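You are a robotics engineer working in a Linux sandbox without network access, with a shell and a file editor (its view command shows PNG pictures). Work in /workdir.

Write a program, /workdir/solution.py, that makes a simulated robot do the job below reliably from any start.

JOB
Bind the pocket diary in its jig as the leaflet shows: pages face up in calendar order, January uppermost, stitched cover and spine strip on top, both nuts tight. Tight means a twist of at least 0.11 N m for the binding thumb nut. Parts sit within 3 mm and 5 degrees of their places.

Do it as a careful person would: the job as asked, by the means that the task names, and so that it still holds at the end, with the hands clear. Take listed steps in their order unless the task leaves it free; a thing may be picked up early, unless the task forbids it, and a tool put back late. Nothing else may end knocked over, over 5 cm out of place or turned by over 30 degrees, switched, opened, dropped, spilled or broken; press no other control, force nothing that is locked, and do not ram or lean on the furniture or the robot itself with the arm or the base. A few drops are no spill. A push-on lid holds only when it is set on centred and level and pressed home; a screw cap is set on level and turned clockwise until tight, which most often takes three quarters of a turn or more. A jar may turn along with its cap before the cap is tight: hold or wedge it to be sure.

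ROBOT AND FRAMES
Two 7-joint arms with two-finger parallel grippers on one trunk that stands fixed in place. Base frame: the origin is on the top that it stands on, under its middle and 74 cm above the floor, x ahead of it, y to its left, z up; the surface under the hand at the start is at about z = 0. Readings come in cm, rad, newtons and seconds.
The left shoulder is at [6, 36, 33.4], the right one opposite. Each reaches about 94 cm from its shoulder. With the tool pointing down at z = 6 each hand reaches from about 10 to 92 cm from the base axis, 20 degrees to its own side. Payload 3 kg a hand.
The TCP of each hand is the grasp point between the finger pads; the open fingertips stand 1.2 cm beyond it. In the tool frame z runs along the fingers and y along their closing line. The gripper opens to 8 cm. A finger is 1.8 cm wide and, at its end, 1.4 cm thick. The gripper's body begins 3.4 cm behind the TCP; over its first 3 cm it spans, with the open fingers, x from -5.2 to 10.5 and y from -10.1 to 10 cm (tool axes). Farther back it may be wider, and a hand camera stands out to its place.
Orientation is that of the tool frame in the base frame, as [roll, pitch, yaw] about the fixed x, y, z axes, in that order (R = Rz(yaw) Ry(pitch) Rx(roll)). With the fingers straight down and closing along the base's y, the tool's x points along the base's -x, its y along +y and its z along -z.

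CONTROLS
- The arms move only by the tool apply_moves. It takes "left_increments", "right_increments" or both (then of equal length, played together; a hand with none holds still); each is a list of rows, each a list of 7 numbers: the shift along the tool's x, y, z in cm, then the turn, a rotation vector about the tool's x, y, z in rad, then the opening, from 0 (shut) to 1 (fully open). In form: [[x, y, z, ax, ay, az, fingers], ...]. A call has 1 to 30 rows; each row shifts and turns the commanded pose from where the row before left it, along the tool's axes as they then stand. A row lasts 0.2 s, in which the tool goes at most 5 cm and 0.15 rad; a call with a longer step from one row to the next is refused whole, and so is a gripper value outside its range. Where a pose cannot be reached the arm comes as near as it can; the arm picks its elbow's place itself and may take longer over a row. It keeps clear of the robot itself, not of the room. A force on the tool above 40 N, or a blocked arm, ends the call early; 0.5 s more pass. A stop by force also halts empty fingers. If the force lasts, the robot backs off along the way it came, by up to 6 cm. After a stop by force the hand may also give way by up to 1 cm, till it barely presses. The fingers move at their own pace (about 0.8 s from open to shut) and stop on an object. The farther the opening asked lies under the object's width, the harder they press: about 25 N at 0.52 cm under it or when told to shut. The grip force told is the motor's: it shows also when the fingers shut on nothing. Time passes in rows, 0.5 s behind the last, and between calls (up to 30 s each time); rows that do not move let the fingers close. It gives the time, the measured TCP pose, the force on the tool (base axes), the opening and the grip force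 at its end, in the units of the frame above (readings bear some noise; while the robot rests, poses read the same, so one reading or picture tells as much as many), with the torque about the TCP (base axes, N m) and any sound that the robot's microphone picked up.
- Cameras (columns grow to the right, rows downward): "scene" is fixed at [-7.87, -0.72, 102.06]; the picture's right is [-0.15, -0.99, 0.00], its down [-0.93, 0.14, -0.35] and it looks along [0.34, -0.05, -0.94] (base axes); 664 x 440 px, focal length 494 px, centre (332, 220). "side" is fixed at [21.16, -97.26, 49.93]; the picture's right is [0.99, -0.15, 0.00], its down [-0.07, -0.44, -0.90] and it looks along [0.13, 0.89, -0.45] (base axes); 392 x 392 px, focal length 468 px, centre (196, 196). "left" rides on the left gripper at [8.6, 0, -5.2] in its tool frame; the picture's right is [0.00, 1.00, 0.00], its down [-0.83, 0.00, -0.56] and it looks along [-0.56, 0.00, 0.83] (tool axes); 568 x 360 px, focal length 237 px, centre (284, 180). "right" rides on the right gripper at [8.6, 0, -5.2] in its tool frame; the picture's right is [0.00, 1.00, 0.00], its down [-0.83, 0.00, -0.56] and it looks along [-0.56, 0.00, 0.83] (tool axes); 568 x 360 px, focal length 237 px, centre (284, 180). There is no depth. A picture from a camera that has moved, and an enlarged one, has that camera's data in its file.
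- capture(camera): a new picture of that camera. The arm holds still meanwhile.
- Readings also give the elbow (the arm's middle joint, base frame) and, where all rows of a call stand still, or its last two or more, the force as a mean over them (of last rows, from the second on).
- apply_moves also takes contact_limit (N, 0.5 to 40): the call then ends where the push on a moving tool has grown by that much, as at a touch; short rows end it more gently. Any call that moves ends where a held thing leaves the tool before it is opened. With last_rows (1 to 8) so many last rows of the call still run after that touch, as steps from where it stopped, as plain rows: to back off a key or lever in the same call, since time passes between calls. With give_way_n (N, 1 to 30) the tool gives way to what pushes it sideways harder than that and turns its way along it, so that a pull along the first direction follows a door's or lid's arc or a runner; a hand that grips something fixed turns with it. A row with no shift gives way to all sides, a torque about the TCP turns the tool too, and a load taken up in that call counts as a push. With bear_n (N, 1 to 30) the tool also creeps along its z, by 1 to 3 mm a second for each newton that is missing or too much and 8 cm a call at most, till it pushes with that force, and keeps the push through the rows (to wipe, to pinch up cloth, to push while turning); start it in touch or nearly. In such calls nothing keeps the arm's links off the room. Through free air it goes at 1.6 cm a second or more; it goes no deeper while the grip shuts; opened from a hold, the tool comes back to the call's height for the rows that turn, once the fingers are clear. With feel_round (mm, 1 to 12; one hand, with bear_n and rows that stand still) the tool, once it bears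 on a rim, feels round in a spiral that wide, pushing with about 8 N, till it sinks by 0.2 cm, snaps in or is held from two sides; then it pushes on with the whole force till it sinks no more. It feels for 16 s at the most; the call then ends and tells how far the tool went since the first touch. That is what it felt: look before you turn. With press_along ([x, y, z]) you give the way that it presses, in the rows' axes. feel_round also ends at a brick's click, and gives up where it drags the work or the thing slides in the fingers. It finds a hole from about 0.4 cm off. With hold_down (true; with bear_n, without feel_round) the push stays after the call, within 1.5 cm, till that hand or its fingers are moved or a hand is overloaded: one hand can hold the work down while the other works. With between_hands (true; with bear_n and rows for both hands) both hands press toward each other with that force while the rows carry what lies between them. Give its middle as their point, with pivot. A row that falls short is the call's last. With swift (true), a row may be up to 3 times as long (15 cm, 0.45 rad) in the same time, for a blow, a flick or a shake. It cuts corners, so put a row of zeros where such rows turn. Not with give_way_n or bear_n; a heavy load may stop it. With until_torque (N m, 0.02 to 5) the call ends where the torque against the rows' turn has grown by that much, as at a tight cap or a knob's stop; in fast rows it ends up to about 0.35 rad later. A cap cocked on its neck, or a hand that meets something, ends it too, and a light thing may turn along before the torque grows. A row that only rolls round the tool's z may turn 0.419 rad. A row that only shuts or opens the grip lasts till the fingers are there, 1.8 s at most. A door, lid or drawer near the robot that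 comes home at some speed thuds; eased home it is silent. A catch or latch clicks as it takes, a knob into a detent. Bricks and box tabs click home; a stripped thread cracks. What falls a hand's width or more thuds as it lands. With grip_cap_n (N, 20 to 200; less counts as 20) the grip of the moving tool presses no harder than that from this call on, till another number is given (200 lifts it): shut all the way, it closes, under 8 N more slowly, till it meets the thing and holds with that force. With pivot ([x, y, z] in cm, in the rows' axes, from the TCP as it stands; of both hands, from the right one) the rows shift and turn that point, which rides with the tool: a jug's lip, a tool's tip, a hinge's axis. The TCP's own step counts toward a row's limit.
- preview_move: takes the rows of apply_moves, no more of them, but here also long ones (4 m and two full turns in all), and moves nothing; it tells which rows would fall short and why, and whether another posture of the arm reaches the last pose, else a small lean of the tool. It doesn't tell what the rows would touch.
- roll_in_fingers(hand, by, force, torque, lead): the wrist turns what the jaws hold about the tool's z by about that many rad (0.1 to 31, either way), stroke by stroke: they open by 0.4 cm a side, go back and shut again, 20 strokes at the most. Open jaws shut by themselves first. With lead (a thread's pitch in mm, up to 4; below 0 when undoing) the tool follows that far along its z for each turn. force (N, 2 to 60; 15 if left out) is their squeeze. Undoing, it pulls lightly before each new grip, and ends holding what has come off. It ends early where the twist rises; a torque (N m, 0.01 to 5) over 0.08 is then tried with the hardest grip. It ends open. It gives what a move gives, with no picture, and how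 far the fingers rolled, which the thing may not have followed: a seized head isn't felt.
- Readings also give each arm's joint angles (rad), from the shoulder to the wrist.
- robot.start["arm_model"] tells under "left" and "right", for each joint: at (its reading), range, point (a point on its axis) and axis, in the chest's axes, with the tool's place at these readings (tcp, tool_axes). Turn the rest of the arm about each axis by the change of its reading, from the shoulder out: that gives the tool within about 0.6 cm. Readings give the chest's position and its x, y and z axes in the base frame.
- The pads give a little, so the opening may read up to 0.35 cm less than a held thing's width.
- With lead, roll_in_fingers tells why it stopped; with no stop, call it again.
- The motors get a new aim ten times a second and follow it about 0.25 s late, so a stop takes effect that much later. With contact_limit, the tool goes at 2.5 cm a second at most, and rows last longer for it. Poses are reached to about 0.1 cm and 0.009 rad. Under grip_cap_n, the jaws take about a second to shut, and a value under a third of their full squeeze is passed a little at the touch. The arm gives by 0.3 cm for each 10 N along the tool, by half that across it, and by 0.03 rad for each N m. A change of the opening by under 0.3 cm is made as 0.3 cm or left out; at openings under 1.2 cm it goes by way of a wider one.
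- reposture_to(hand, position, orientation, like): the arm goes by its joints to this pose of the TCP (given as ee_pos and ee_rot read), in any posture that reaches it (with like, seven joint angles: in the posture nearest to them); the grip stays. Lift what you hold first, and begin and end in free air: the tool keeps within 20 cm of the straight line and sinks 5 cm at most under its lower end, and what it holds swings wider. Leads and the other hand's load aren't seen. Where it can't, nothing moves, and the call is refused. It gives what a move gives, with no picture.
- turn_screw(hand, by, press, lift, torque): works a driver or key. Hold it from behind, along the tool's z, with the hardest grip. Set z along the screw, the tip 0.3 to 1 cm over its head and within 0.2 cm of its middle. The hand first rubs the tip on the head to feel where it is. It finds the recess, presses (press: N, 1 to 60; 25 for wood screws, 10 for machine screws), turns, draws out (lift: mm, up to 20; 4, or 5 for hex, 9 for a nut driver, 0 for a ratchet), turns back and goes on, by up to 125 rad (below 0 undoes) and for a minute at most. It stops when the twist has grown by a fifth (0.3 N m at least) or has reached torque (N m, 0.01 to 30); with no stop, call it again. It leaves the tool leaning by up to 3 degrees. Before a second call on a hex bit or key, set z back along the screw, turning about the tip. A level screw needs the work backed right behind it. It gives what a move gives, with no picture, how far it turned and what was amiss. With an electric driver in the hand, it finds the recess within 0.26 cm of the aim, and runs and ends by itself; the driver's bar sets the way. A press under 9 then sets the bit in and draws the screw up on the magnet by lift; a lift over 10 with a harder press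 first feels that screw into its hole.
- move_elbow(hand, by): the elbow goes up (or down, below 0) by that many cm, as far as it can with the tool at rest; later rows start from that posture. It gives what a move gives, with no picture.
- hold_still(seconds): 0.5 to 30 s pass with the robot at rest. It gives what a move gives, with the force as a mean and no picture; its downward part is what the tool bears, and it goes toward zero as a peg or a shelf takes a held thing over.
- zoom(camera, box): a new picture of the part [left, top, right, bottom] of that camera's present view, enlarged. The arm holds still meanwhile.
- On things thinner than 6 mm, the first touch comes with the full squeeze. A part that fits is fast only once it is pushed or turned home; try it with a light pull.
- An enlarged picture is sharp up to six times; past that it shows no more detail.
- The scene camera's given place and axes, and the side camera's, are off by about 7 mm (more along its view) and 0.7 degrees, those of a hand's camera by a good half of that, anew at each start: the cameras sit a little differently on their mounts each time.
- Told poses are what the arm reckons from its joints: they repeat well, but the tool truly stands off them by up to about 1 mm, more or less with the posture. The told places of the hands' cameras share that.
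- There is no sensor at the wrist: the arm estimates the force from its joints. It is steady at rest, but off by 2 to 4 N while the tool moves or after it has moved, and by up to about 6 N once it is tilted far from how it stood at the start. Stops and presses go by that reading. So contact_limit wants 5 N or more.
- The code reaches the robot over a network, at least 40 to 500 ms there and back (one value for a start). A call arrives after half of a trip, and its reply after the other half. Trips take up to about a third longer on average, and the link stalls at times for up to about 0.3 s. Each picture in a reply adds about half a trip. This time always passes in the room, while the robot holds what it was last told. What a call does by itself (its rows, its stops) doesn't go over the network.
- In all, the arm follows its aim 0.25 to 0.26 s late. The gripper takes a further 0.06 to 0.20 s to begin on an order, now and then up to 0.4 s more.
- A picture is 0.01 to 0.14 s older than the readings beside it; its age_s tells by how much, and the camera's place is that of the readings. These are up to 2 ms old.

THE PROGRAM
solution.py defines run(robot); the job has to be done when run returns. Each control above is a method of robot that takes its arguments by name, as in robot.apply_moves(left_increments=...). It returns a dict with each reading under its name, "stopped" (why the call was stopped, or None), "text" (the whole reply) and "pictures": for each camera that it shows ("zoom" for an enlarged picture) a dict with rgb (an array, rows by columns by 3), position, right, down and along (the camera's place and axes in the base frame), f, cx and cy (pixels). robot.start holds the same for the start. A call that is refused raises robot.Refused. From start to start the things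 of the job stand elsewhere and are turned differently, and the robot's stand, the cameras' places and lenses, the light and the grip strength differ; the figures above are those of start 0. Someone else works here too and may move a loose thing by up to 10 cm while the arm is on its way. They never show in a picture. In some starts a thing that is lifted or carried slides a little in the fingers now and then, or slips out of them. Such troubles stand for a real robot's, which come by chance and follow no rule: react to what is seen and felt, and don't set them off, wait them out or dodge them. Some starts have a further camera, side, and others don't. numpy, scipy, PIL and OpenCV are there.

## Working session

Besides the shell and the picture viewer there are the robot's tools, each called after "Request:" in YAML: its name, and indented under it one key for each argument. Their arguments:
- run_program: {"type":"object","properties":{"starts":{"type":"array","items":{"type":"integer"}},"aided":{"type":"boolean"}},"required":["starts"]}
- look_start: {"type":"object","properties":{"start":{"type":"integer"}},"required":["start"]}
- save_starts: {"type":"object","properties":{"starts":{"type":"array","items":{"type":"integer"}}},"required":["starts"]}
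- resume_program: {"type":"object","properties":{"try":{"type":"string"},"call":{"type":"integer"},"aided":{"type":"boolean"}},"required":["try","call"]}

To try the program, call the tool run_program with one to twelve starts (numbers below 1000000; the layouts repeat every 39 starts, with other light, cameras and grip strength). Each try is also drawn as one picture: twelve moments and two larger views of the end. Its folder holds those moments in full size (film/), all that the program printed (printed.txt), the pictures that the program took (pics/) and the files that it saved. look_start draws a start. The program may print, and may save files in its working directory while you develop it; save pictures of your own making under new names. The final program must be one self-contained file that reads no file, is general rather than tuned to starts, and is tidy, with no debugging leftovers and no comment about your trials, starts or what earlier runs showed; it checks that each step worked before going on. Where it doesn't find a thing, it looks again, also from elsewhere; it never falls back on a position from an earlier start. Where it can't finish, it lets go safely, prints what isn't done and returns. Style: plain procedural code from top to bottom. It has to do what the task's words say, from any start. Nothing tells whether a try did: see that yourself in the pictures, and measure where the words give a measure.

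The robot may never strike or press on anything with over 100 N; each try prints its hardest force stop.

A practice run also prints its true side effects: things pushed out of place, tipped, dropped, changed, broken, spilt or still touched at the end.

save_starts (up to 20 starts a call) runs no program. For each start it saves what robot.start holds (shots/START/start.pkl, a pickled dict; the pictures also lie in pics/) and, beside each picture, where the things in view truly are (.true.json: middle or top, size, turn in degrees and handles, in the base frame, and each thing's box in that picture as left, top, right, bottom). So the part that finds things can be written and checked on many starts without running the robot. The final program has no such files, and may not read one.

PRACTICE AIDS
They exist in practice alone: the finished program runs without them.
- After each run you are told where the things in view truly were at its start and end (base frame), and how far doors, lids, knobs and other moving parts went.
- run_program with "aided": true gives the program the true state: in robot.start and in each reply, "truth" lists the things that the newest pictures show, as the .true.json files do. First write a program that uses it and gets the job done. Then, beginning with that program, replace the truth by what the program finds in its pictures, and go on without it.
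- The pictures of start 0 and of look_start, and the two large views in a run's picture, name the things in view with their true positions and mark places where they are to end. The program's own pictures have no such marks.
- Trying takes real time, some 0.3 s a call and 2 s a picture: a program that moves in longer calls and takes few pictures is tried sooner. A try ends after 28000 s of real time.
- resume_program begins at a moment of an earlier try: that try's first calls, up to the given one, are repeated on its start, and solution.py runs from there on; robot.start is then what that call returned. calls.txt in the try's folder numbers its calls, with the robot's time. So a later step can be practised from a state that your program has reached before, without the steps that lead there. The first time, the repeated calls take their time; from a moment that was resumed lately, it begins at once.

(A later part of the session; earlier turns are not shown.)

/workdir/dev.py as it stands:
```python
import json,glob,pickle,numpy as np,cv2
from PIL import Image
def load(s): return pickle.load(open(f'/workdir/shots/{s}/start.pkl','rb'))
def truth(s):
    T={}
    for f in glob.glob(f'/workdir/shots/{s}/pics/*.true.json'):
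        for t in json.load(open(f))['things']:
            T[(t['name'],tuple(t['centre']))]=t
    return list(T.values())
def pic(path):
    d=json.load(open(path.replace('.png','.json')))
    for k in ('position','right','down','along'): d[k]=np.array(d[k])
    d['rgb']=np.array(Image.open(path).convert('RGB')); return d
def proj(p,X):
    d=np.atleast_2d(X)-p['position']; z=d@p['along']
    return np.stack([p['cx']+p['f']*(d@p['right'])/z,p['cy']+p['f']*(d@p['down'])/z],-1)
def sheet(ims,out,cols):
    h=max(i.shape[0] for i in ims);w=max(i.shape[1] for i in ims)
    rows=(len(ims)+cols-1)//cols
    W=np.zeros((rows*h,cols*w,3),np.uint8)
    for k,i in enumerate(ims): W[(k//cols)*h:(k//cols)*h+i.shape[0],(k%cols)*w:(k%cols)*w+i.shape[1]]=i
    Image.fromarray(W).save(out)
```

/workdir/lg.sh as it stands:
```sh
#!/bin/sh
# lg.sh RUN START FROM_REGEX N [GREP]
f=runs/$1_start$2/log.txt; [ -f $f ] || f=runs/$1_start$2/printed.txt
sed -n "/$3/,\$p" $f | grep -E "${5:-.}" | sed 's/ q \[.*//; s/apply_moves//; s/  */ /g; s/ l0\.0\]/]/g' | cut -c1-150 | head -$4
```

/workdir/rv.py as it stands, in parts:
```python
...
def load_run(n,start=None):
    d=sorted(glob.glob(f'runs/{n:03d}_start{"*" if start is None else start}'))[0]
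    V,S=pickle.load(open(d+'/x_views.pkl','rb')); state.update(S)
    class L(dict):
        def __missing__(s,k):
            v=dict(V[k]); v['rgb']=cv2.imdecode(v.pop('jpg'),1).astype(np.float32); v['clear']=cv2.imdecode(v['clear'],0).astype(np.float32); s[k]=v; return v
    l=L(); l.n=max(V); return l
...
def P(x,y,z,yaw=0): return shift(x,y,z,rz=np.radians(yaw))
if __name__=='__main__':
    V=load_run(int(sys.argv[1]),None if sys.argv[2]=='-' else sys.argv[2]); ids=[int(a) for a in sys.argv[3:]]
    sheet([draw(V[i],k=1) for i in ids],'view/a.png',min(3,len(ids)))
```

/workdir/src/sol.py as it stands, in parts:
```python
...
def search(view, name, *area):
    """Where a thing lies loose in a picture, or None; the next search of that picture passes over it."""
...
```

Request:
run_program:
  starts: [269,270,271,272,273,274,275,276,277,278,279,280]
  aided: true

```text
start 269: the program ran to its end; ended at 722 s after 278 calls; force stops 0; side effects: none; picture: runs/075_start269/film.png
truly, at the start (base frame, cm): back cover middle [29.1, 6.7, 4.1], turned -90.0 degrees; purple page block middle [22.9, -28.6, 2.2], turned -89.0 degrees; orange page block middle [15.3, 15.8, 2.2], turned -90.0 degrees; blue page block middle [36.5, -19.3, 2.2], turned -89.0 degrees; yellow page block middle [15.3, 6.8, 2.2], turned -90.0 degrees; green page block middle [36.7, -28.2, 2.2], turned -89.0 degrees; pink page block middle [29.1, 15.8, 2.2], turned -90.0 degrees; stitched front cover middle [22.7, -19.6, 2.2], turned -89.0 degrees; spine strip middle [44.5, -40.3, 1.8], turned -84.0 degrees; binding thumb nut middle [33.2, -48.3, 0.6], turned 108.0 degrees; binding thumb nut middle [36.7, -43.3, 1.2], turned -18.0 degrees; leaflet middle [58.7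, 5.3, 13.3], turned -92.0 degrees; strip rest middle [39.5, -40.8, 0.8], turned -84.0 degrees; gathering board middle [29.7, -24.0, 1.0], turned -89.0 degrees; gathering board middle [22.2, 11.2, 1.0], turned -90.0 degrees; cotton reel middle [67.6, -55.0, 2.8], turned -90.0 degrees
truly, at the end (base frame, cm): back cover middle [31.6, -5.0, 4.7], turned -90.0 degrees; purple page block middle [31.7, -5.0, 3.1], turned -90.0 degrees; orange page block middle [31.7, -5.1, 3.5], turned -90.0 degrees; blue page block middle [31.6, -5.1, 3.9], turned -90.0 degrees; yellow page block middle [30.9, 0.5, 1.9], turned -90.0 degrees; green page block middle [36.7, -28.2, 2.2], turned -89.0 degrees; pink page block middle [29.1, 15.8, 2.2], turned -90.0 degrees; stitched front cover middle [22.7, -19.6, 2.2], turned -89.0 degrees; spine strip middle [44.5, -40.3, 1.8], turned -84.0 degrees; binding thumb nut middle [33.2, -48.3, 0.6], turned 108.0 degrees; binding thumb nut middle [36.7, -43.3, 1.2], turned -18.0 degrees; gathering board middle [22.2, 11.2, 1.0], turned -90.0 degrees; leaflet middle [58.7, 5.3, 13.3], turned -92.0 degrees; gathering board middle [29.7, -24.0, 1.0], turned -89.0 degrees; strip rest middle [39.5, -40.8, 0.8], turned -84.0 degrees
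^^^
SystemError: time

start 270: the program ran to its end; ended at 722 s after 243 calls; force stops 0; side effects: none; picture: runs/075_start270/film.png
truly, at the start (base frame, cm): back cover middle [36.4, 19.3, 4.1], turned -120.0 degrees; purple page block middle [23.4, -17.0, 2.2], turned -89.0 degrees; orange page block middle [28.9, 34.0, 2.2], turned -120.0 degrees; blue page block middle [37.1, -7.8, 2.2], turned -89.0 degrees; yellow page block middle [24.4, 26.2, 2.2], turned -120.0 degrees; green page block middle [37.2, -16.8, 2.2], turned -89.0 degrees; pink page block middle [40.9, 27.2, 2.2], turned -120.0 degrees; stitched front cover middle [23.3, -8.0, 2.2], turned -89.0 degrees; spine strip middle [39.8, -29.8, 1.8], turned -88.0 degrees; binding thumb nut middle [48.4, -18.8, 0.6], turned -16.0 degrees; binding thumb nut middle [27.8, -33.9, 0.9], turned -111.0 degrees; leaflet middle [65.7, 2.7, 13.3], turned -90.0 degrees; gathering board middle [32.6, 26.6, 1.0], turned -120.0 degrees; cotton reel middle [67.6, -45.0, 2.8], turned -90.0 degrees; strip rest middle [34.8, -30.0, 0.8], turned -88.0 degrees
truly, at the end (base frame, cm): back cover middle [31.6, 5.0, 4.7], turned -90.0 degrees; purple page block middle [31.5, 5.0, 3.1], turned -90.0 degrees; orange page block middle [16.2, 11.5, 0.2], turned -74.0 degrees; blue page block middle [37.1, -7.8, 2.2], turned -89.0 degrees; yellow page block middle [24.4, 26.2, 2.2], turned -120.0 degrees; green page block middle [37.2, -16.8, 2.2], turned -89.0 degrees; pink page block middle [40.9, 27.2, 2.2], turned -120.0 degrees; stitched front cover middle [23.3, -8.0, 2.2], turned -89.0 degrees; spine strip middle [39.8, -29.8, 1.8], turned -88.0 degrees; binding thumb nut middle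 [48.4, -18.8, 0.6], turned -16.0 degrees; binding thumb nut middle [27.8, -33.9, 0.9], turned -111.0 degrees; gathering board middle [32.6, 26.6, 1.0], turned -120.0 degrees; gathering board middle [30.3, -12.4, 1.0], turned -89.0 degrees
^^^
SystemError: time

start 271: the program ran to its end; ended at 729 s after 350 calls; force stops 2, the hardest at 40 N; side effects: none; picture: runs/075_start271/film.png
truly, at the start (base frame, cm): back cover middle [42.9, 23.0, 4.1], turned -77.0 degrees; purple page block middle [24.2, -17.7, 2.2], turned -94.0 degrees; orange page block middle [27.4, 28.6, 2.2], turned -77.0 degrees; blue page block middle [38.6, -9.7, 2.2], turned -94.0 degrees; yellow page block middle [29.4, 19.9, 2.2], turned -77.0 degrees; green page block middle [38.0, -18.7, 2.2], turned -94.0 degrees; pink page block middle [40.8, 31.8, 2.2], turned -77.0 degrees; stitched front cover middle [24.8, -8.8, 2.2], turned -94.0 degrees; spine strip middle [36.6, -28.0, 1.8], turned -90.0 degrees; binding thumb nut middle [10.5, 0.0, 0.6], turned 131.0 degrees; binding thumb nut middle [39.3, -37.2, 0.6], turned 123.0 degrees; leaflet middle [62.6, 6.6, 13.3], turned -85.0 degrees; gathering board middle [35.1, 25.8, 1.0], turned -77.0 degrees; gathering board middle [31.4, -13.8, 1.0], turned -94.0 degrees
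truly, at the end (base frame, cm): back cover middle [31.7, 5.0, 4.7], turned -90.0 degrees; purple page block middle [31.6, 5.0, 3.1], turned -90.0 degrees; orange page block middle [31.7, 5.0, 3.5], turned -90.0 degrees; blue page block middle [38.6, -9.7, 2.2], turned -94.0 degrees; yellow page block middle [29.4, 19.9, 2.2], turned -77.0 degrees; green page block middle [38.0, -18.7, 2.2], turned -94.0 degrees; pink page block middle [40.8, 31.8, 2.2], turned -77.0 degrees; stitched front cover middle [24.8, -8.8, 2.2], turned -94.0 degrees; spine strip middle [36.6, -28.0, 1.8], turned -90.0 degrees; binding thumb nut middle [10.5, 0.0, 0.6], turned 131.0 degrees; binding thumb nut middle [39.3, -37.2, 0.6], turned 123.0 degrees; gathering board middle [31.4, -13.8, 1.0], turned -94.0 degrees; strip rest middle [31.6, -28.0, 0.8], turned -90.0 degrees; leaflet middle [62.6, 6.6, 13.3], turned -85.0 degrees; gathering board middle [35.1, 25.8, 1.0], turned -77.0 degrees
^^^
SystemError: time

start 272: the program ran to its end; ended at 729 s after 305 calls; force stops 0; side effects: none; picture: runs/075_start272/film.png
truly, at the start (base frame, cm): back cover middle [36.5, 15.8, 4.1], turned -105.0 degrees; purple page block middle [19.6, -20.9, 2.2], turned -93.0 degrees; orange page block middle [25.6, 28.2, 2.2], turned -105.0 degrees; blue page block middle [33.9, -12.7, 2.2], turned -93.0 degrees; yellow page block middle [23.2, 19.5, 2.2], turned -105.0 degrees; green page block middle [33.4, -21.7, 2.2], turned -93.0 degrees; pink page block middle [38.9, 24.6, 2.2], turned -105.0 degrees; stitched front cover middle [20.1, -12.0, 2.2], turned -93.0 degrees; spine strip middle [31.6, -35.4, 1.8], turned -73.0 degrees; binding thumb nut middle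 [43.1, -12.3, 0.6], turned 4.0 degrees; binding thumb nut middle [42.1, -4.9, 0.6], turned 92.0 degrees; leaflet middle [58.0, -2.4, 13.3], turned -94.0 degrees; gathering board middle [31.0, 22.0, 1.0], turned -105.0 degrees; gathering board middle [26.7, -16.9, 1.0], turned -93.0 degrees; strip rest middle [26.9, -36.9, 0.8], turned -73.0 degrees; cotton reel middle [62.6, -50.0, 2.8], turned -90.0 degrees
truly, at the end (base frame, cm): back cover middle [26.6, 0.0, 4.7], turned -90.0 degrees; purple page block middle [26.5, 0.1, 3.1], turned -90.0 degrees; orange page block middle [26.6, -0.1, 3.5], turned -90.0 degrees; blue page block middle [26.6, -0.1, 3.9], turned -90.0 degrees; yellow page block middle [26.6, -0.3, 5.7], turned -90.0 degrees; green page block middle [26.7, -5.4, 1.9], turned -90.0 degrees; pink page block middle [38.9, 24.6, 2.2], turned -105.0 degrees; stitched front cover middle [20.1, -12.0, 2.2], turned -93.0 degrees; spine strip middle [31.6, -35.4, 1.8], turned -73.0 degrees; binding thumb nut middle [43.1, -12.3, 0.6], turned 4.0 degrees; binding thumb nut middle [42.1, -4.9, 0.6], turned 92.0 degrees; gathering board middle [26.7, -16.9, 1.0], turned -93.0 degrees; gathering board middle [31.0, 22.0, 1.0], turned -105.0 degrees; leaflet middle [58.0, -2.4, 13.3], turned -94.0 degrees; strip rest middle [26.9, -36.9, 0.8], turned -73.0 degrees
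^^^
SystemError: time

start 273: the program ran to its end; ended at 729 s after 247 calls; force stops 0; side effects: none; picture: runs/075_start273/film.png
truly, at the start (base frame, cm): back cover middle [37.4, 14.1, 4.1], turned -80.0 degrees; purple page block middle [22.3, -26.4, 2.2], turned -89.0 degrees; orange page block middle [22.2, 20.5, 2.2], turned -80.0 degrees; blue page block middle [35.9, -17.2, 2.2], turned -89.0 degrees; yellow page block middle [23.9, 11.6, 2.2], turned -80.0 degrees; green page block middle [36.1, -26.2, 2.2], turned -89.0 degrees; pink page block middle [35.8, 23.0, 2.2], turned -80.0 degrees; stitched front cover middle [22.1, -17.4, 2.2], turned -89.0 degrees; spine strip middle [37.3, -37.5, 1.8], turned -97.0 degrees; binding thumb nut middle [47.4, -21.9, 0.6], turned -172.0 degrees; binding thumb nut middle [38.3, -49.5, 0.6], turned -27.0 degrees; leaflet middle [63.0, -0.4, 13.3], turned -98.0 degrees; cotton reel middle [67.6, -55.0, 2.8], turned -90.0 degrees; strip rest middle [32.3, -36.9, 0.8], turned -97.0 degrees; cotton reel middle [62.6, -62.0, 2.8], turned -90.0 degrees; gathering board middle [29.8, 17.2, 1.0], turned -80.0 degrees
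truly, at the end (base frame, cm): back cover middle [31.6, -5.0, 4.7], turned -90.0 degrees; purple page block middle [31.6, -5.0, 5.1], turned -90.0 degrees; orange page block middle [22.2, 20.5, 2.2], turned -80.0 degrees; blue page block middle [35.9, -17.2, 2.2], turned -89.0 degrees; yellow page block middle [23.9, 11.6, 2.2], turned -80.0 degrees; green page block middle [36.1, -26.2, 2.2], turned -89.0 degrees; pink page block middle [35.8, 23.0, 2.2], turned -80.0 degrees; stitched front cover middle [22.1, -17.4, 2.2], turned -89.0 degrees; spine strip middle [37.3, -37.5, 1.8], turned -97.0 degrees; binding thumb nut middle [47.4, -21.9, 0.6], turned -172.0 degrees; binding thumb nut middle [38.3, -49.5, 0.6], turned -27.0 degrees; gathering board middle [29.1, -21.8, 1.0], turned -89.0 degrees; gathering board middle [29.8, 17.2, 1.0], turned -80.0 degrees; leaflet middle [63.0, -0.4, 13.3], turned -98.0 degrees; strip rest middle [32.3, -36.9, 0.8], turned -97.0 degrees
^^^
SystemError: time

start 274: the program ran to its end; ended at 725 s after 297 calls; force stops 1, the hardest at 40 N; side effects: hw pages orange is still touched; hw pages blue is still touched; hw pages yellow is still touched; picture: runs/075_start274/film.png
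truly, at the start (base frame, cm): back cover middle [33.9, 1.4, 4.1], turned -99.0 degrees; purple page block middle [22.1, -38.6, 2.2], turned -88.0 degrees; orange page block middle [21.7, 12.5, 2.2], turned -99.0 degrees; blue page block middle [35.6, -29.2, 2.2], turned -88.0 degrees; yellow page block middle [20.3, 3.6, 2.2], turned -99.0 degrees; green page block middle [35.9, -38.2, 2.2], turned -88.0 degrees; pink page block middle [35.3, 10.3, 2.2], turned -99.0 degrees; stitched front cover middle [21.8, -29.7, 2.2], turned -88.0 degrees; spine strip middle [27.3, -52.2, 1.8], turned -107.0 degrees; binding thumb nut middle [42.6, -15.8, 0.6], turned 33.0 degrees; binding thumb nut middle [20.8, -21.0, 0.6], turned 60.0 degrees; leaflet middle [60.0, -27.7, 13.3], turned -76.0 degrees; gathering board middle [28.9, -33.9, 1.0], turned -88.0 degrees; gathering board middle [27.8, 6.9, 1.0], turned -99.0 degrees; strip rest middle [22.5, -50.7, 0.8], turned -107.0 degrees
truly, at the end (base frame, cm): back cover middle [31.6, -14.1, 5.6], turned -90.0 degrees; purple page block middle [31.6, -14.6, 4.0], turned -90.0 degrees; orange page block middle [31.6, -14.4, 4.4], turned -90.0 degrees; blue page block middle [31.6, -14.1, 5.4], turned -90.0 degrees; yellow page block middle [31.6, -13.9, 5.8], turned -90.0 degrees; green page block middle [35.9, -38.2, 2.2], turned -88.0 degrees; pink page block middle [35.3, 10.3, 2.2], turned -99.0 degrees; stitched front cover middle [21.8, -29.7, 2.2], turned -88.0 degrees; spine strip middle [27.3, -52.2, 1.8], turned -107.0 degrees; binding thumb nut middle [42.6, -15.8, 0.6], turned 33.0 degrees; binding thumb nut middle [20.8, -21.0, 0.6], turned 60.0 degrees; gathering board middle [28.9, -33.9, 1.0], turned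 -88.0 degrees; gathering board middle [27.8, 6.9, 1.0], turned -99.0 degrees; leaflet middle [66.4, -27.7, 13.3], turned -95.0 degrees; strip rest middle [22.5, -50.7, 0.8], turned -107.0 degrees
^^^
SystemError: time

start 275: the program ran to its end; ended at 668 s after 235 calls; force stops 0; side effects: none; picture: runs/075_start275/film.png
truly, at the start (base frame, cm): back cover middle [34.9, 12.9, 4.1], turned -67.0 degrees; purple page block middle [27.0, -27.1, 2.2], turned -94.0 degrees; orange page block middle [18.7, 15.9, 2.2], turned -67.0 degrees; blue page block middle [41.5, -19.1, 2.2], turned -94.0 degrees; yellow page block middle [22.2, 7.6, 2.2], turned -67.0 degrees; green page block middle [40.8, -28.1, 2.2], turned -94.0 degrees; pink page block middle [31.5, 21.2, 2.2], turned -67.0 degrees; stitched front cover middle [27.7, -18.1, 2.2], turned -94.0 degrees; spine strip middle [43.7, -41.2, 1.8], turned -81.0 degrees; binding thumb nut middle [6.2, -12.9, 0.6], turned 52.0 degrees; binding thumb nut middle [21.8, -36.8, 0.6], turned 53.0 degrees; strip rest middle [38.8, -42.0, 0.8], turned -81.0 degrees; gathering board middle [34.2, -23.1, 1.0], turned -94.0 degrees; leaflet middle [64.7, -14.1, 13.3], turned -89.0 degrees; cotton reel middle [67.6, -55.0, 2.8], turned -90.0 degrees; cotton reel middle [62.6, -62.0, 2.8], turned -90.0 degrees
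truly, at the end (base frame, cm): back cover middle [31.6, -4.9, 4.7], turned -90.0 degrees; purple page block middle [31.6, -4.4, 5.2], turned -90.0 degrees; orange page block middle [18.7, 15.9, 2.2], turned -67.0 degrees; blue page block middle [41.5, -19.1, 2.2], turned -94.0 degrees; yellow page block middle [22.2, 7.6, 2.2], turned -67.0 degrees; green page block middle [40.8, -28.1, 2.2], turned -94.0 degrees; pink page block middle [31.5, 21.2, 2.2], turned -67.0 degrees; stitched front cover middle [27.8, -18.1, 2.2], turned -94.0 degrees; spine strip middle [43.7, -41.2, 1.8], turned -81.0 degrees; binding thumb nut middle [6.2, -12.9, 0.6], turned 52.0 degrees; binding thumb nut middle [21.8, -36.8, 0.6], turned 53.0 degrees; gathering board middle [34.2, -23.1, 1.0], turned -94.0 degrees; gathering board middle [26.8, 14.4, 1.0], turned -67.0 degrees; leaflet middle [64.7, -14.1, 13.3], turned -89.0 degrees; strip rest middle [38.8, -42.0, 0.8], turned -81.0 degrees
^
SystemError: misses

start 276: the program ran to its end; ended at 725 s after 222 calls; force stops 1, the hardest at 57 N; side effects: none; picture: runs/075_start276/film.png
truly, at the start (base frame, cm): back cover middle [43.1, 32.8, 4.1], turned -84.0 degrees; purple page block middle [20.9, -8.9, 2.2], turned -86.0 degrees; orange page block middle [28.4, 40.4, 2.2], turned -84.0 degrees; blue page block middle [34.1, 0.9, 2.2], turned -86.0 degrees; yellow page block middle [29.3, 31.4, 2.2], turned -84.0 degrees; green page block middle [34.7, -8.0, 2.2], turned -86.0 degrees; pink page block middle [42.1, 41.8, 2.2], turned -84.0 degrees; stitched front cover middle [20.3, 0.0, 2.2], turned -86.0 degrees; spine strip middle [36.6, -18.0, 1.8], turned -90.0 degrees; binding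 thumb nut middle [15.8, 19.8, 0.6], turned -22.0 degrees; binding thumb nut middle [19.5, -24.8, 0.6], turned 144.0 degrees; leaflet middle [64.0, 12.5, 13.3], turned -85.0 degrees; gathering board middle [35.7, 36.6, 1.0], turned -84.0 degrees; gathering board middle [27.5, -4.0, 1.0], turned -86.0 degrees
truly, at the end (base frame, cm): back cover middle [31.5, 15.1, 4.7], turned -90.0 degrees; purple page block middle [31.5, 15.6, 5.2], turned -90.0 degrees; orange page block middle [28.4, 40.4, 2.2], turned -84.0 degrees; blue page block middle [34.1, 0.9, 2.2], turned -86.0 degrees; yellow page block middle [29.3, 31.4, 2.2], turned -84.0 degrees; green page block middle [34.7, -8.0, 2.2], turned -86.0 degrees; pink page block middle [42.1, 41.8, 2.2], turned -84.0 degrees; stitched front cover middle [20.3, 0.0, 2.2], turned -86.0 degrees; spine strip middle [36.6, -18.0, 1.8], turned -90.0 degrees; binding thumb nut middle [15.8, 19.8, 0.6], turned -22.0 degrees; binding thumb nut middle [19.5, -24.8, 0.6], turned 144.0 degrees; gathering board middle [35.7, 36.6, 1.0], turned -84.0 degrees; leaflet middle [64.0, 12.5, 13.3], turned -85.0 degrees
^^^
SystemError: time

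start 277: the program ran to its end; ended at 724 s after 322 calls; force stops 1, the hardest at 40 N; side effects: none; picture: runs/075_start277/film.png
truly, at the start (base frame, cm): back cover middle [34.5, 20.6, 4.1], turned -73.0 degrees; purple page block middle [28.2, -17.2, 2.2], turned -82.0 degrees; orange page block middle [18.6, 25.3, 2.2], turned -73.0 degrees; blue page block middle [40.6, -6.3, 2.2], turned -82.0 degrees; yellow page block middle [21.2, 16.6, 2.2], turned -73.0 degrees; green page block middle [41.8, -15.2, 2.2], turned -82.0 degrees; pink page block middle [31.8, 29.3, 2.2], turned -73.0 degrees; stitched front cover middle [26.9, -8.3, 2.2], turned -82.0 degrees; spine strip middle [36.7, -29.4, 1.8], turned -97.0 degrees; binding thumb nut middle [19.4, 3.8, 0.6], turned -41.0 degrees; binding thumb nut middle [9.4, -23.1, 0.6], turned -8.0 degrees; leaflet middle [66.0, 1.9, 13.3], turned -91.0 degrees; gathering board middle [34.4, -11.8, 1.0], turned -82.0 degrees; strip rest middle [31.7, -28.8, 0.8], turned -97.0 degrees; gathering board middle [26.5, 22.9, 1.0], turned -73.0 degrees; cotton reel middle [67.6, -45.0, 2.8], turned -90.0 degrees
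truly, at the end (base frame, cm): back cover middle [31.6, 5.0, 4.7], turned -90.0 degrees; purple page block middle [31.6, 5.1, 3.1], turned -90.0 degrees; orange page block middle [31.7, 4.2, 4.7], turned -90.0 degrees; blue page block middle [31.6, 5.2, 5.7], turned -90.0 degrees; yellow page block middle [21.2, 16.6, 2.2], turned -73.0 degrees; green page block middle [41.8, -15.2, 2.2], turned -82.0 degrees; pink page block middle [31.8, 29.3, 2.2], turned -73.0 degrees; stitched front cover middle [26.9, -8.4, 2.2], turned -82.0 degrees; spine strip middle [36.7, -29.4, 1.8], turned -97.0 degrees; binding thumb nut middle [19.5, 3.8, 0.6], turned -41.0 degrees; binding thumb nut middle [9.4, -23.1, 0.6], turned -8.0 degrees; gathering board middle [34.4, -11.8, 1.0], turned -82.0 degrees; gathering board middle [26.5, 22.9, 1.0], turned -73.0 degrees; strip rest middle [31.7, -28.8, 0.8], turned -97.0 degrees; leaflet middle [66.0, 1.9, 13.3], turned -91.0 degrees
^^^
SystemError: time

start 278: the program ran to its end; ended at 636 s after 238 calls; force stops 0; side effects: none; picture: runs/075_start278/film.png
truly, at the start (base frame, cm): back cover middle [33.9, 16.9, 4.1], turned -89.0 degrees; purple page block middle [25.7, -17.7, 2.2], turned -93.0 degrees; orange page block middle [20.0, 25.7, 2.2], turned -89.0 degrees; blue page block middle [39.9, -9.4, 2.2], turned -93.0 degrees; yellow page block middle [20.1, 16.7, 2.2], turned -89.0 degrees; green page block middle [39.5, -18.4, 2.2], turned -93.0 degrees; pink page block middle [33.8, 26.0, 2.2], turned -89.0 degrees; stitched front cover middle [26.2, -8.8, 2.2], turned -93.0 degrees; spine strip middle [38.4, -27.6, 1.8], turned -90.0 degrees; binding thumb nut middle [28.9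, -35.1, 0.6], turned -67.0 degrees; binding thumb nut middle [12.6, -2.4, 0.6], turned -140.0 degrees; leaflet middle [63.5, -5.8, 13.3], turned -93.0 degrees; gathering board middle [26.9, 21.3, 1.0], turned -89.0 degrees; gathering board middle [32.8, -13.6, 1.0], turned -93.0 degrees
truly, at the end (base frame, cm): back cover middle [31.6, 5.0, 4.7], turned -90.0 degrees; purple page block middle [31.6, 4.7, 5.0], turned -90.0 degrees; orange page block middle [20.0, 25.7, 2.2], turned -89.0 degrees; blue page block middle [39.9, -9.4, 2.2], turned -93.0 degrees; yellow page block middle [20.1, 16.7, 2.2], turned -89.0 degrees; green page block middle [39.5, -18.4, 2.2], turned -93.0 degrees; pink page block middle [33.8, 26.0, 2.2], turned -89.0 degrees; stitched front cover middle [26.2, -8.8, 2.2], turned -93.0 degrees; spine strip middle [38.4, -27.6, 1.8], turned -90.0 degrees; binding thumb nut middle [28.9, -35.1, 0.6], turned -67.0 degrees; binding thumb nut middle [8.2, -1.8, 0.6], turned -142.0 degrees; gathering board middle [32.8, -13.6, 1.0], turned -93.0 degrees; gathering board middle [26.9, 21.3, 1.0], turned -89.0 degrees; leaflet middle [63.5, -5.8, 13.3], turned -93.0 degrees; strip rest middle [33.4, -27.6, 0.8], turned -90.0 degrees
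^
SystemError: misses

start 279: the program ran to its end; ended at 722 s after 353 calls; force stops 0; side effects: none; picture: runs/075_start279/film.png
truly, at the start (base frame, cm): back cover middle [44.4, 14.8, 4.1], turned -87.0 degrees; purple page block middle [18.4, -23.0, 2.2], turned -91.0 degrees; orange page block middle [30.2, 23.2, 2.2], turned -87.0 degrees; blue page block middle [32.4, -14.2, 2.2], turned -91.0 degrees; yellow page block middle [30.6, 14.2, 2.2], turned -87.0 degrees; green page block middle [32.2, -23.2, 2.2], turned -91.0 degrees; pink page block middle [44.0, 23.9, 2.2], turned -87.0 degrees; stitched front cover middle [18.6, -14.0, 2.2], turned -91.0 degrees; spine strip middle [36.6, -33.0, 1.8], turned -90.0 degrees; binding thumb nut middle [16.9, -33.8, 0.6], turned -76.0 degrees; binding thumb nut middle [45.4, 0.9, 0.6], turned 28.0 degrees; leaflet middle [62.7, -5.0, 13.3], turned -89.0 degrees; gathering board middle [37.3, 19.0, 1.0], turned -87.0 degrees; gathering board middle [25.4, -18.6, 1.0], turned -91.0 degrees; strip rest middle [31.6, -33.0, 0.8], turned -90.0 degrees
truly, at the end (base frame, cm): back cover middle [31.7, 0.0, 4.7], turned -90.0 degrees; purple page block middle [31.6, 0.0, 3.1], turned -90.0 degrees; orange page block middle [31.7, 0.1, 3.5], turned -90.0 degrees; blue page block middle [31.6, 0.0, 3.9], turned -90.0 degrees; yellow page block middle [31.7, 0.0, 4.3], turned -90.0 degrees; green page block middle [32.2, -23.2, 2.2], turned -91.0 degrees; pink page block middle [44.0, 23.9, 2.2], turned -87.0 degrees; stitched front cover middle [18.6, -14.0, 2.2], turned -91.0 degrees; spine strip middle [36.6, -33.0, 1.8], turned -90.0 degrees; binding thumb nut middle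 [16.9, -33.8, 0.6], turned -76.0 degrees; binding thumb nut middle [45.4, 0.9, 0.6], turned 28.0 degrees; gathering board middle [25.4, -18.6, 1.0], turned -91.0 degrees; strip rest middle [31.6, -33.0, 0.8], turned -90.0 degrees; leaflet middle [62.7, -5.0, 13.3], turned -89.0 degrees; gathering board middle [37.3, 19.0, 1.0], turned -87.0 degrees; cotton reel middle [67.6, -50.0, 2.8], turned -90.0 degrees
^^^
SystemError: time

start 280: the program ran to its end; ended at 727 s after 343 calls; force stops 1, the hardest at 40 N; side effects: none; picture: runs/075_start280/film.png
truly, at the start (base frame, cm): back cover middle [41.9, 24.4, 4.1], turned -74.0 degrees; purple page block middle [26.5, -16.5, 2.2], turned -94.0 degrees; orange page block middle [26.1, 29.3, 2.2], turned -74.0 degrees; blue page block middle [40.9, -8.4, 2.2], turned -94.0 degrees; yellow page block middle [28.6, 20.7, 2.2], turned -74.0 degrees; green page block middle [40.3, -17.4, 2.2], turned -94.0 degrees; pink page block middle [39.4, 33.1, 2.2], turned -74.0 degrees; stitched front cover middle [27.2, -7.5, 2.2], turned -94.0 degrees; spine strip middle [37.9, -29.7, 1.8], turned -55.0 degrees; binding thumb nut middle [27.6, -36.2, 1.2], turned 49.0 degrees; binding thumb nut middle [17.7, -8.9, 0.6], turned 144.0 degrees; leaflet middle [62.3, -1.8, 13.3], turned -97.0 degrees; gathering board middle [34.0, 26.9, 1.0], turned -74.0 degrees; gathering board middle [33.7, -12.5, 1.0], turned -94.0 degrees
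truly, at the end (base frame, cm): back cover middle [31.6, 4.9, 4.7], turned -90.0 degrees; purple page block middle [31.6, 4.9, 3.1], turned -90.0 degrees; orange page block middle [31.6, 4.9, 3.5], turned -90.0 degrees; blue page block middle [31.6, 4.9, 3.9], turned -90.0 degrees; yellow page block middle [31.0, 12.3, 0.9], turned -102.0 degrees; green page block middle [40.3, -17.4, 2.2], turned -94.0 degrees; pink page block middle [39.5, 33.3, 2.2], turned -74.0 degrees; stitched front cover middle [27.2, -7.5, 2.2], turned -94.0 degrees; spine strip middle [37.9, -29.7, 1.8], turned -55.0 degrees; binding thumb nut middle [27.6, -36.2, 1.2], turned 49.0 degrees; gathering board middle [34.1, 27.1, 1.0], turned -74.0 degrees; gathering board middle [33.7, -12.5, 1.0], turned -94.0 degrees; leaflet middle [62.3, -1.8, 13.3], turned -97.0 degrees
^^^
SystemError: time
```

```bash
cd /workdir; for s in $(seq 269 280); do python3 - $s <<'EOF'
import sys,re
s=sys.argv[1]
L=open(f'runs/075_start{s}/log.txt').read()
parts=re.split(r'(?=\n\d+s c\d+ +DROP)',L)[1:]
for i,p in enumerate(parts):
    h=p.strip().split('\n')[0]
    h=re.sub(r'\[[^\]]*y-?\d[^\]]*\]','',h); h=re.sub(' +',' ',h).replace('page block','')
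    print(s,i,h[h.index('c'):][:75],'| push',p.count('= push_clear'),'miss',p.count('close_on False'),'sd',p.count('= set_down'),'OK' if 'is_seated True' in p else 'FAIL')
EOF
done; ./lg.sh 075 273 DROP 36 | cut -c1-125; python3 - <<'EOF'
exec(open('rv.py').read().split("if __name__")[0])
import re
ims=[]
for s in (273,275,276,278,277,274):
    V=load_run(75,s); L=open(f'runs/075_start{s}/log.txt').read()
    m=list(re.finditer('DROP',L))[-1]
    i=int(re.search(r'refine \(v(\d+)\) jig',L[m.end():]).group(1))
    im=V[i]['rgb'].astype(np.uint8).copy(); cv2.putText(im,f'{s} {i}',(5,22),0,.8,(255,255,0),2); ims.append(im)
sheet(ims,'view/a.png',3)
EOF
```

```text
269 0 c91 DROP purple  [0.07 0.22] [4.2, 7.2] yaw 0.0 tilt 28 | push 0 miss 0 sd 0 OK
269 1 c109 DROP orange  [-0.73 2.42] [6.3, 8.0] yaw 0.0 tilt 13 | push 1 miss 0 sd 0 OK
269 2 c188 DROP blue  [ 0.07 -0.08] [3.7, 4.1] yaw 0.0 tilt 0 | push 0 miss 0 sd 0 OK
269 3 c203 DROP yellow  [-0.63 5.52] [0.0, 3.9] yaw 0.0 tilt 40 | push 0 miss 2 sd 0 FAIL
270 0 c83 DROP purple  [-0.02 -0.69] [2.9, 6.4] yaw 0.0 tilt 35 | push 0 miss 0 sd 0 OK
270 1 c141 DROP orange  [-0.32 2.71] [3.2, 8.4] yaw 0.0 tilt 66 | push 4 miss 0 sd 0 FAIL
271 0 c55 DROP back cover [-0.26 -0.25] [2.6, 8.0] yaw -1.0 tilt 7 | push 0 miss 0 sd 0 OK
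271 1 c107 DROP purple  [-1.06 -3.15] [3.2, 3.6] yaw 0.0 tilt 0 | push 4 miss 0 sd 0 OK
271 2 c204 DROP orange  [ 0.14 -0.55] [3.3, 7.6] yaw 2.0 tilt 39 | push 0 miss 0 sd 1 OK
272 0 c85 DROP purple  [ 1.35 -0.94] [2.9, 3.7] yaw 0.0 tilt 2 | push 0 miss 0 sd 0 OK
272 1 c148 DROP orange  [ 0.35 -0.14] [3.3, 7.2] yaw 0.0 tilt 41 | push 0 miss 0 sd 0 OK
272 2 c193 DROP blue  [ 1.45 -2.14] [3.7, 4.1] yaw -1.0 tilt 0 | push 0 miss 0 sd 0 OK
272 3 c238 DROP yellow  [ 0.05 -0.14] [4.1, 7.4] yaw 0.0 tilt 33 | push 0 miss 0 sd 0 OK
272 4 c253 DROP green  [ 0.15 -5.24] [0.0, 3.9] yaw 0.0 tilt 41 | push 0 miss 0 sd 0 FAIL
273 0 c80 DROP purple  [0.02 0.01] [2.9, 7.3] yaw 0.0 tilt 49 | push 0 miss 0 sd 0 FAIL
274 0 c55 DROP back cover [-0.16 -0.33] [2.6, 8.0] yaw 0.0 tilt 7 | push 1 miss 0 sd 0 OK
274 1 c120 DROP purple  [-0.16 -1.13] [2.9, 3.6] yaw 0.0 tilt 4 | push 0 miss 0 sd 0 OK
274 2 c165 DROP orange  [-0.66 6.67] [0.0, 2.0] yaw 0.0 tilt 17 | push 2 miss 0 sd 0 OK
274 3 c240 DROP blue  [ 0.54 -2.13] [3.7, 4.1] yaw 0.0 tilt 0 | push 0 miss 0 sd 0 OK
274 4 c282 DROP yellow  [0.04 0.17] [4.1, 7.2] yaw 0.0 tilt 30 | push 0 miss 1 sd 0 FAIL
275 0 c55 DROP back cover [ 0.02 -0.04] [2.6, 6.8] yaw 0.0 tilt 0 | push 0 miss 0 sd 0 OK
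275 1 c70 DROP purple  [0.12 0.56] [2.9, 7.5] yaw 0.0 tilt 52 | push 1 miss 7 sd 0 FAIL
276 0 c80 DROP purple  [-0.08 0.34] [3.5, 7.4] yaw 0.0 tilt 41 | push 0 miss 6 sd 0 FAIL
277 0 c55 DROP back cover [0.59 9.98] [-0.2, 5.8] yaw 176.0 tilt 92 | push 0 miss 0 sd 1 OK
277 1 c122 DROP purple  [-0.11 -1.52] [2.9, 3.7] yaw 0.0 tilt 4 | push 0 miss 0 sd 0 OK
277 2 c168 DROP orange  [ 0.09 -0.22] [3.3, 7.3] yaw 0.0 tilt 42 | push 0 miss 0 sd 0 OK
277 3 c183 DROP blue  [ 1.19 -5.42] [0.0, 3.9] yaw 0.0 tilt 40 | push 2 miss 1 sd 0 FAIL
278 0 c81 DROP purple  [-1.62 -6.5 ] [0.0, 2.1] yaw 4.0 tilt 16 | push 2 miss 7 sd 0 FAIL
279 0 c81 DROP purple  [-0.54 -1.12] [3.2, 3.6] yaw 0.0 tilt 0 | push 0 miss 0 sd 0 OK
279 1 c133 DROP orange  [-0.34 7.28] [0.0, 1.8] yaw 0.0 tilt 14 | push 2 miss 0 sd 0 OK
279 2 c208 DROP blue  [ 0.16 -1.22] [3.7, 4.1] yaw -1.0 tilt 0 | push 0 miss 0 sd 0 OK
279 3 c250 DROP yellow  [-0.14 7.78] [0.6, 1.5] yaw 179.0 tilt 175 | push 2 miss 2 sd 0 OK
280 0 c78 DROP purple  [-0.57 -2.19] [3.2, 3.6] yaw 0.0 tilt 0 | push 0 miss 0 sd 0 OK
280 1 c135 DROP orange  [-0.37 8.11] [0.0, 1.5] yaw 181.0 tilt 168 | push 3 miss 2 sd 0 OK
280 2 c239 DROP blue  [ 1.13 -1.49] [3.7, 4.1] yaw 0.0 tilt 0 | push 0 miss 0 sd 0 OK
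280 3 c281 DROP yellow  [-1.37 6.91] [0.0, 2.0] yaw -13.0 tilt 12 | push 5 miss 0 sd 0 FAIL
124s c80 DROP purple page block [31.71 -5.08 10.40 y-0.1 l14.5] [0.02 0.01] [2.9, 7.3] yaw 0.0 tilt 49
124s c81 refine (v27) jig ([31.52 -5.01 0.01 y-0.5],0.99) d [-0.06 -0. 0.01] 
124s c81 refine (v27) purple ([31.54 -5.08 2.87 y-0.5],0.39) d [ 0.01 -0.07 -0.04] T[31.6, -5.0] z2.9 y0 l49
124s c81 = is_seated False
124s c81 fetch purple page block
124s c81 spot v1 purple None 
124s c81 survey
135s c84 = survey v28
135s c84 spot v28 purple [32.00 -5.00 2.00 y-6.0] T[31.6, -5.0] z2.9 y0 l49
135s c84 pick purple page block [31.90 -4.98 2.90 y-6.0] None
146s c86 grip left [0. 0.] (0, True) previews 13
150s c88 spot v29 purple [32.25 -4.75 2.90 y-6.0] T[31.6, -5.0] z2.9 y0 l49
150s c88 refine (v29) purple ([33.07 -5.03 -1.13 y-0.9 l3.0],0.65) d [ 0.84 -0.19 -4.03] T[31.6, -5.0] z2.9 y0 l49
150s c88 refine (v29) purple ([32.78 -4.66 2.98 y-0.9 l47.5],0.56) d [0.52 0.08 0.15] T[31.6, -5.0] z2.9 y0 l49
150s c88 refine (v29) purple ([31.73 -4.81 4.76 y-0.1 l48.3],0.96) d [-0.51 -0.11 1.86] T[31.6, -5.0] z2.9 y0 l49
150s c88 refine (v29) purple ([31.70 -4.80 4.82 y-0.2 l48.6],0.95) d [-0.55 1. 1.65] T[31.6, -5.0] z2.9 y0 l49
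150s c88 refine (v29) purple ([31.99 -4.53 4.47 y-1.1 l54.3],0.52) d [0.8 0.23 0. ] T[31.6, -5.0] z2.9 y0 l49
150s c88 refine (v29) purple ([31.67 -4.80 4.87 y-0.4 l48.7],0.92) d [ 0.52 -0.11 0.27] T[31.6, -5.0] z2.9 y0 l49
150s c88 refine (v29) purple ([31.66 -4.80 4.89 y-0.4 l48.8],0.93) d [0.5 0.07 0.3 ] T[31.6, -5.0] z2.9 y0 l49
150s c88 share 0.96
150s c89 grip left [180. -12.] (1.5, True) previews 14
162s c91 spot v30 purple [33.25 -3.50 4.76 y-72.0] T[31.6, -5.0] z2.9 y0 l49
162s c91 refine (v30) purple ([33.05 -3.46 4.54 y-69.6 l8.7],0.47) d [-0.1 -0.17 -0.22] T[31.6, -5.0] z2.9 y0 l49
162s c91 refine (v30) purple ([33.15 -3.63 4.85 y-69.4 l24.2],0.64) d [ 0.1 -0.16 -0. ] T[31.6, -5.0] z2.9 y0 l49
162s c91 refine (v30) purple ([33.07 -3.51 4.68 y-69.9 l21.5],0.64) d [-0.05 -0.17 -0.09] T[31.6, -5.0] z2.9 y0 l49
162s c91 refine (v30) purple ([33.10 -3.53 4.58 y-69.6 l9.5],0.51) d [-0.02 -0.23 -0.06] T[31.6, -5.0] z2.9 y0 l49
162s c91 refine (v30) purple ([34.25 -5.18 6.23 y-68.7 l25.1],0.66) d [-0.04 -0.46 -0.09] T[31.6, -5.0] z2.9 y0 l49
162s c91 refine (v30) purple ([34.25 -5.18 6.19 y-68.9 l24.6],0.66) d [-0.04 -0.43 0.15] T[31.6, -5.0] z2.9 y0 l49
162s c91 refine (v30) purple ([34.55 -5.62 6.48 y-67.9 l15.5],0.51) d [0.46 0.02 0.52] T[31.6, -5.0] z2.9 y0 l49
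162s c91 share 0.65
162s c92 grip left [0. 0.] (0, True) previews 15
173s c94 spot v31 purple None 
173s c94 spot v31 purple None 
173s c94 spot v31 purple None 
173s c94 spot v31 purple None 
173s c94 spot v31 purple None 
```

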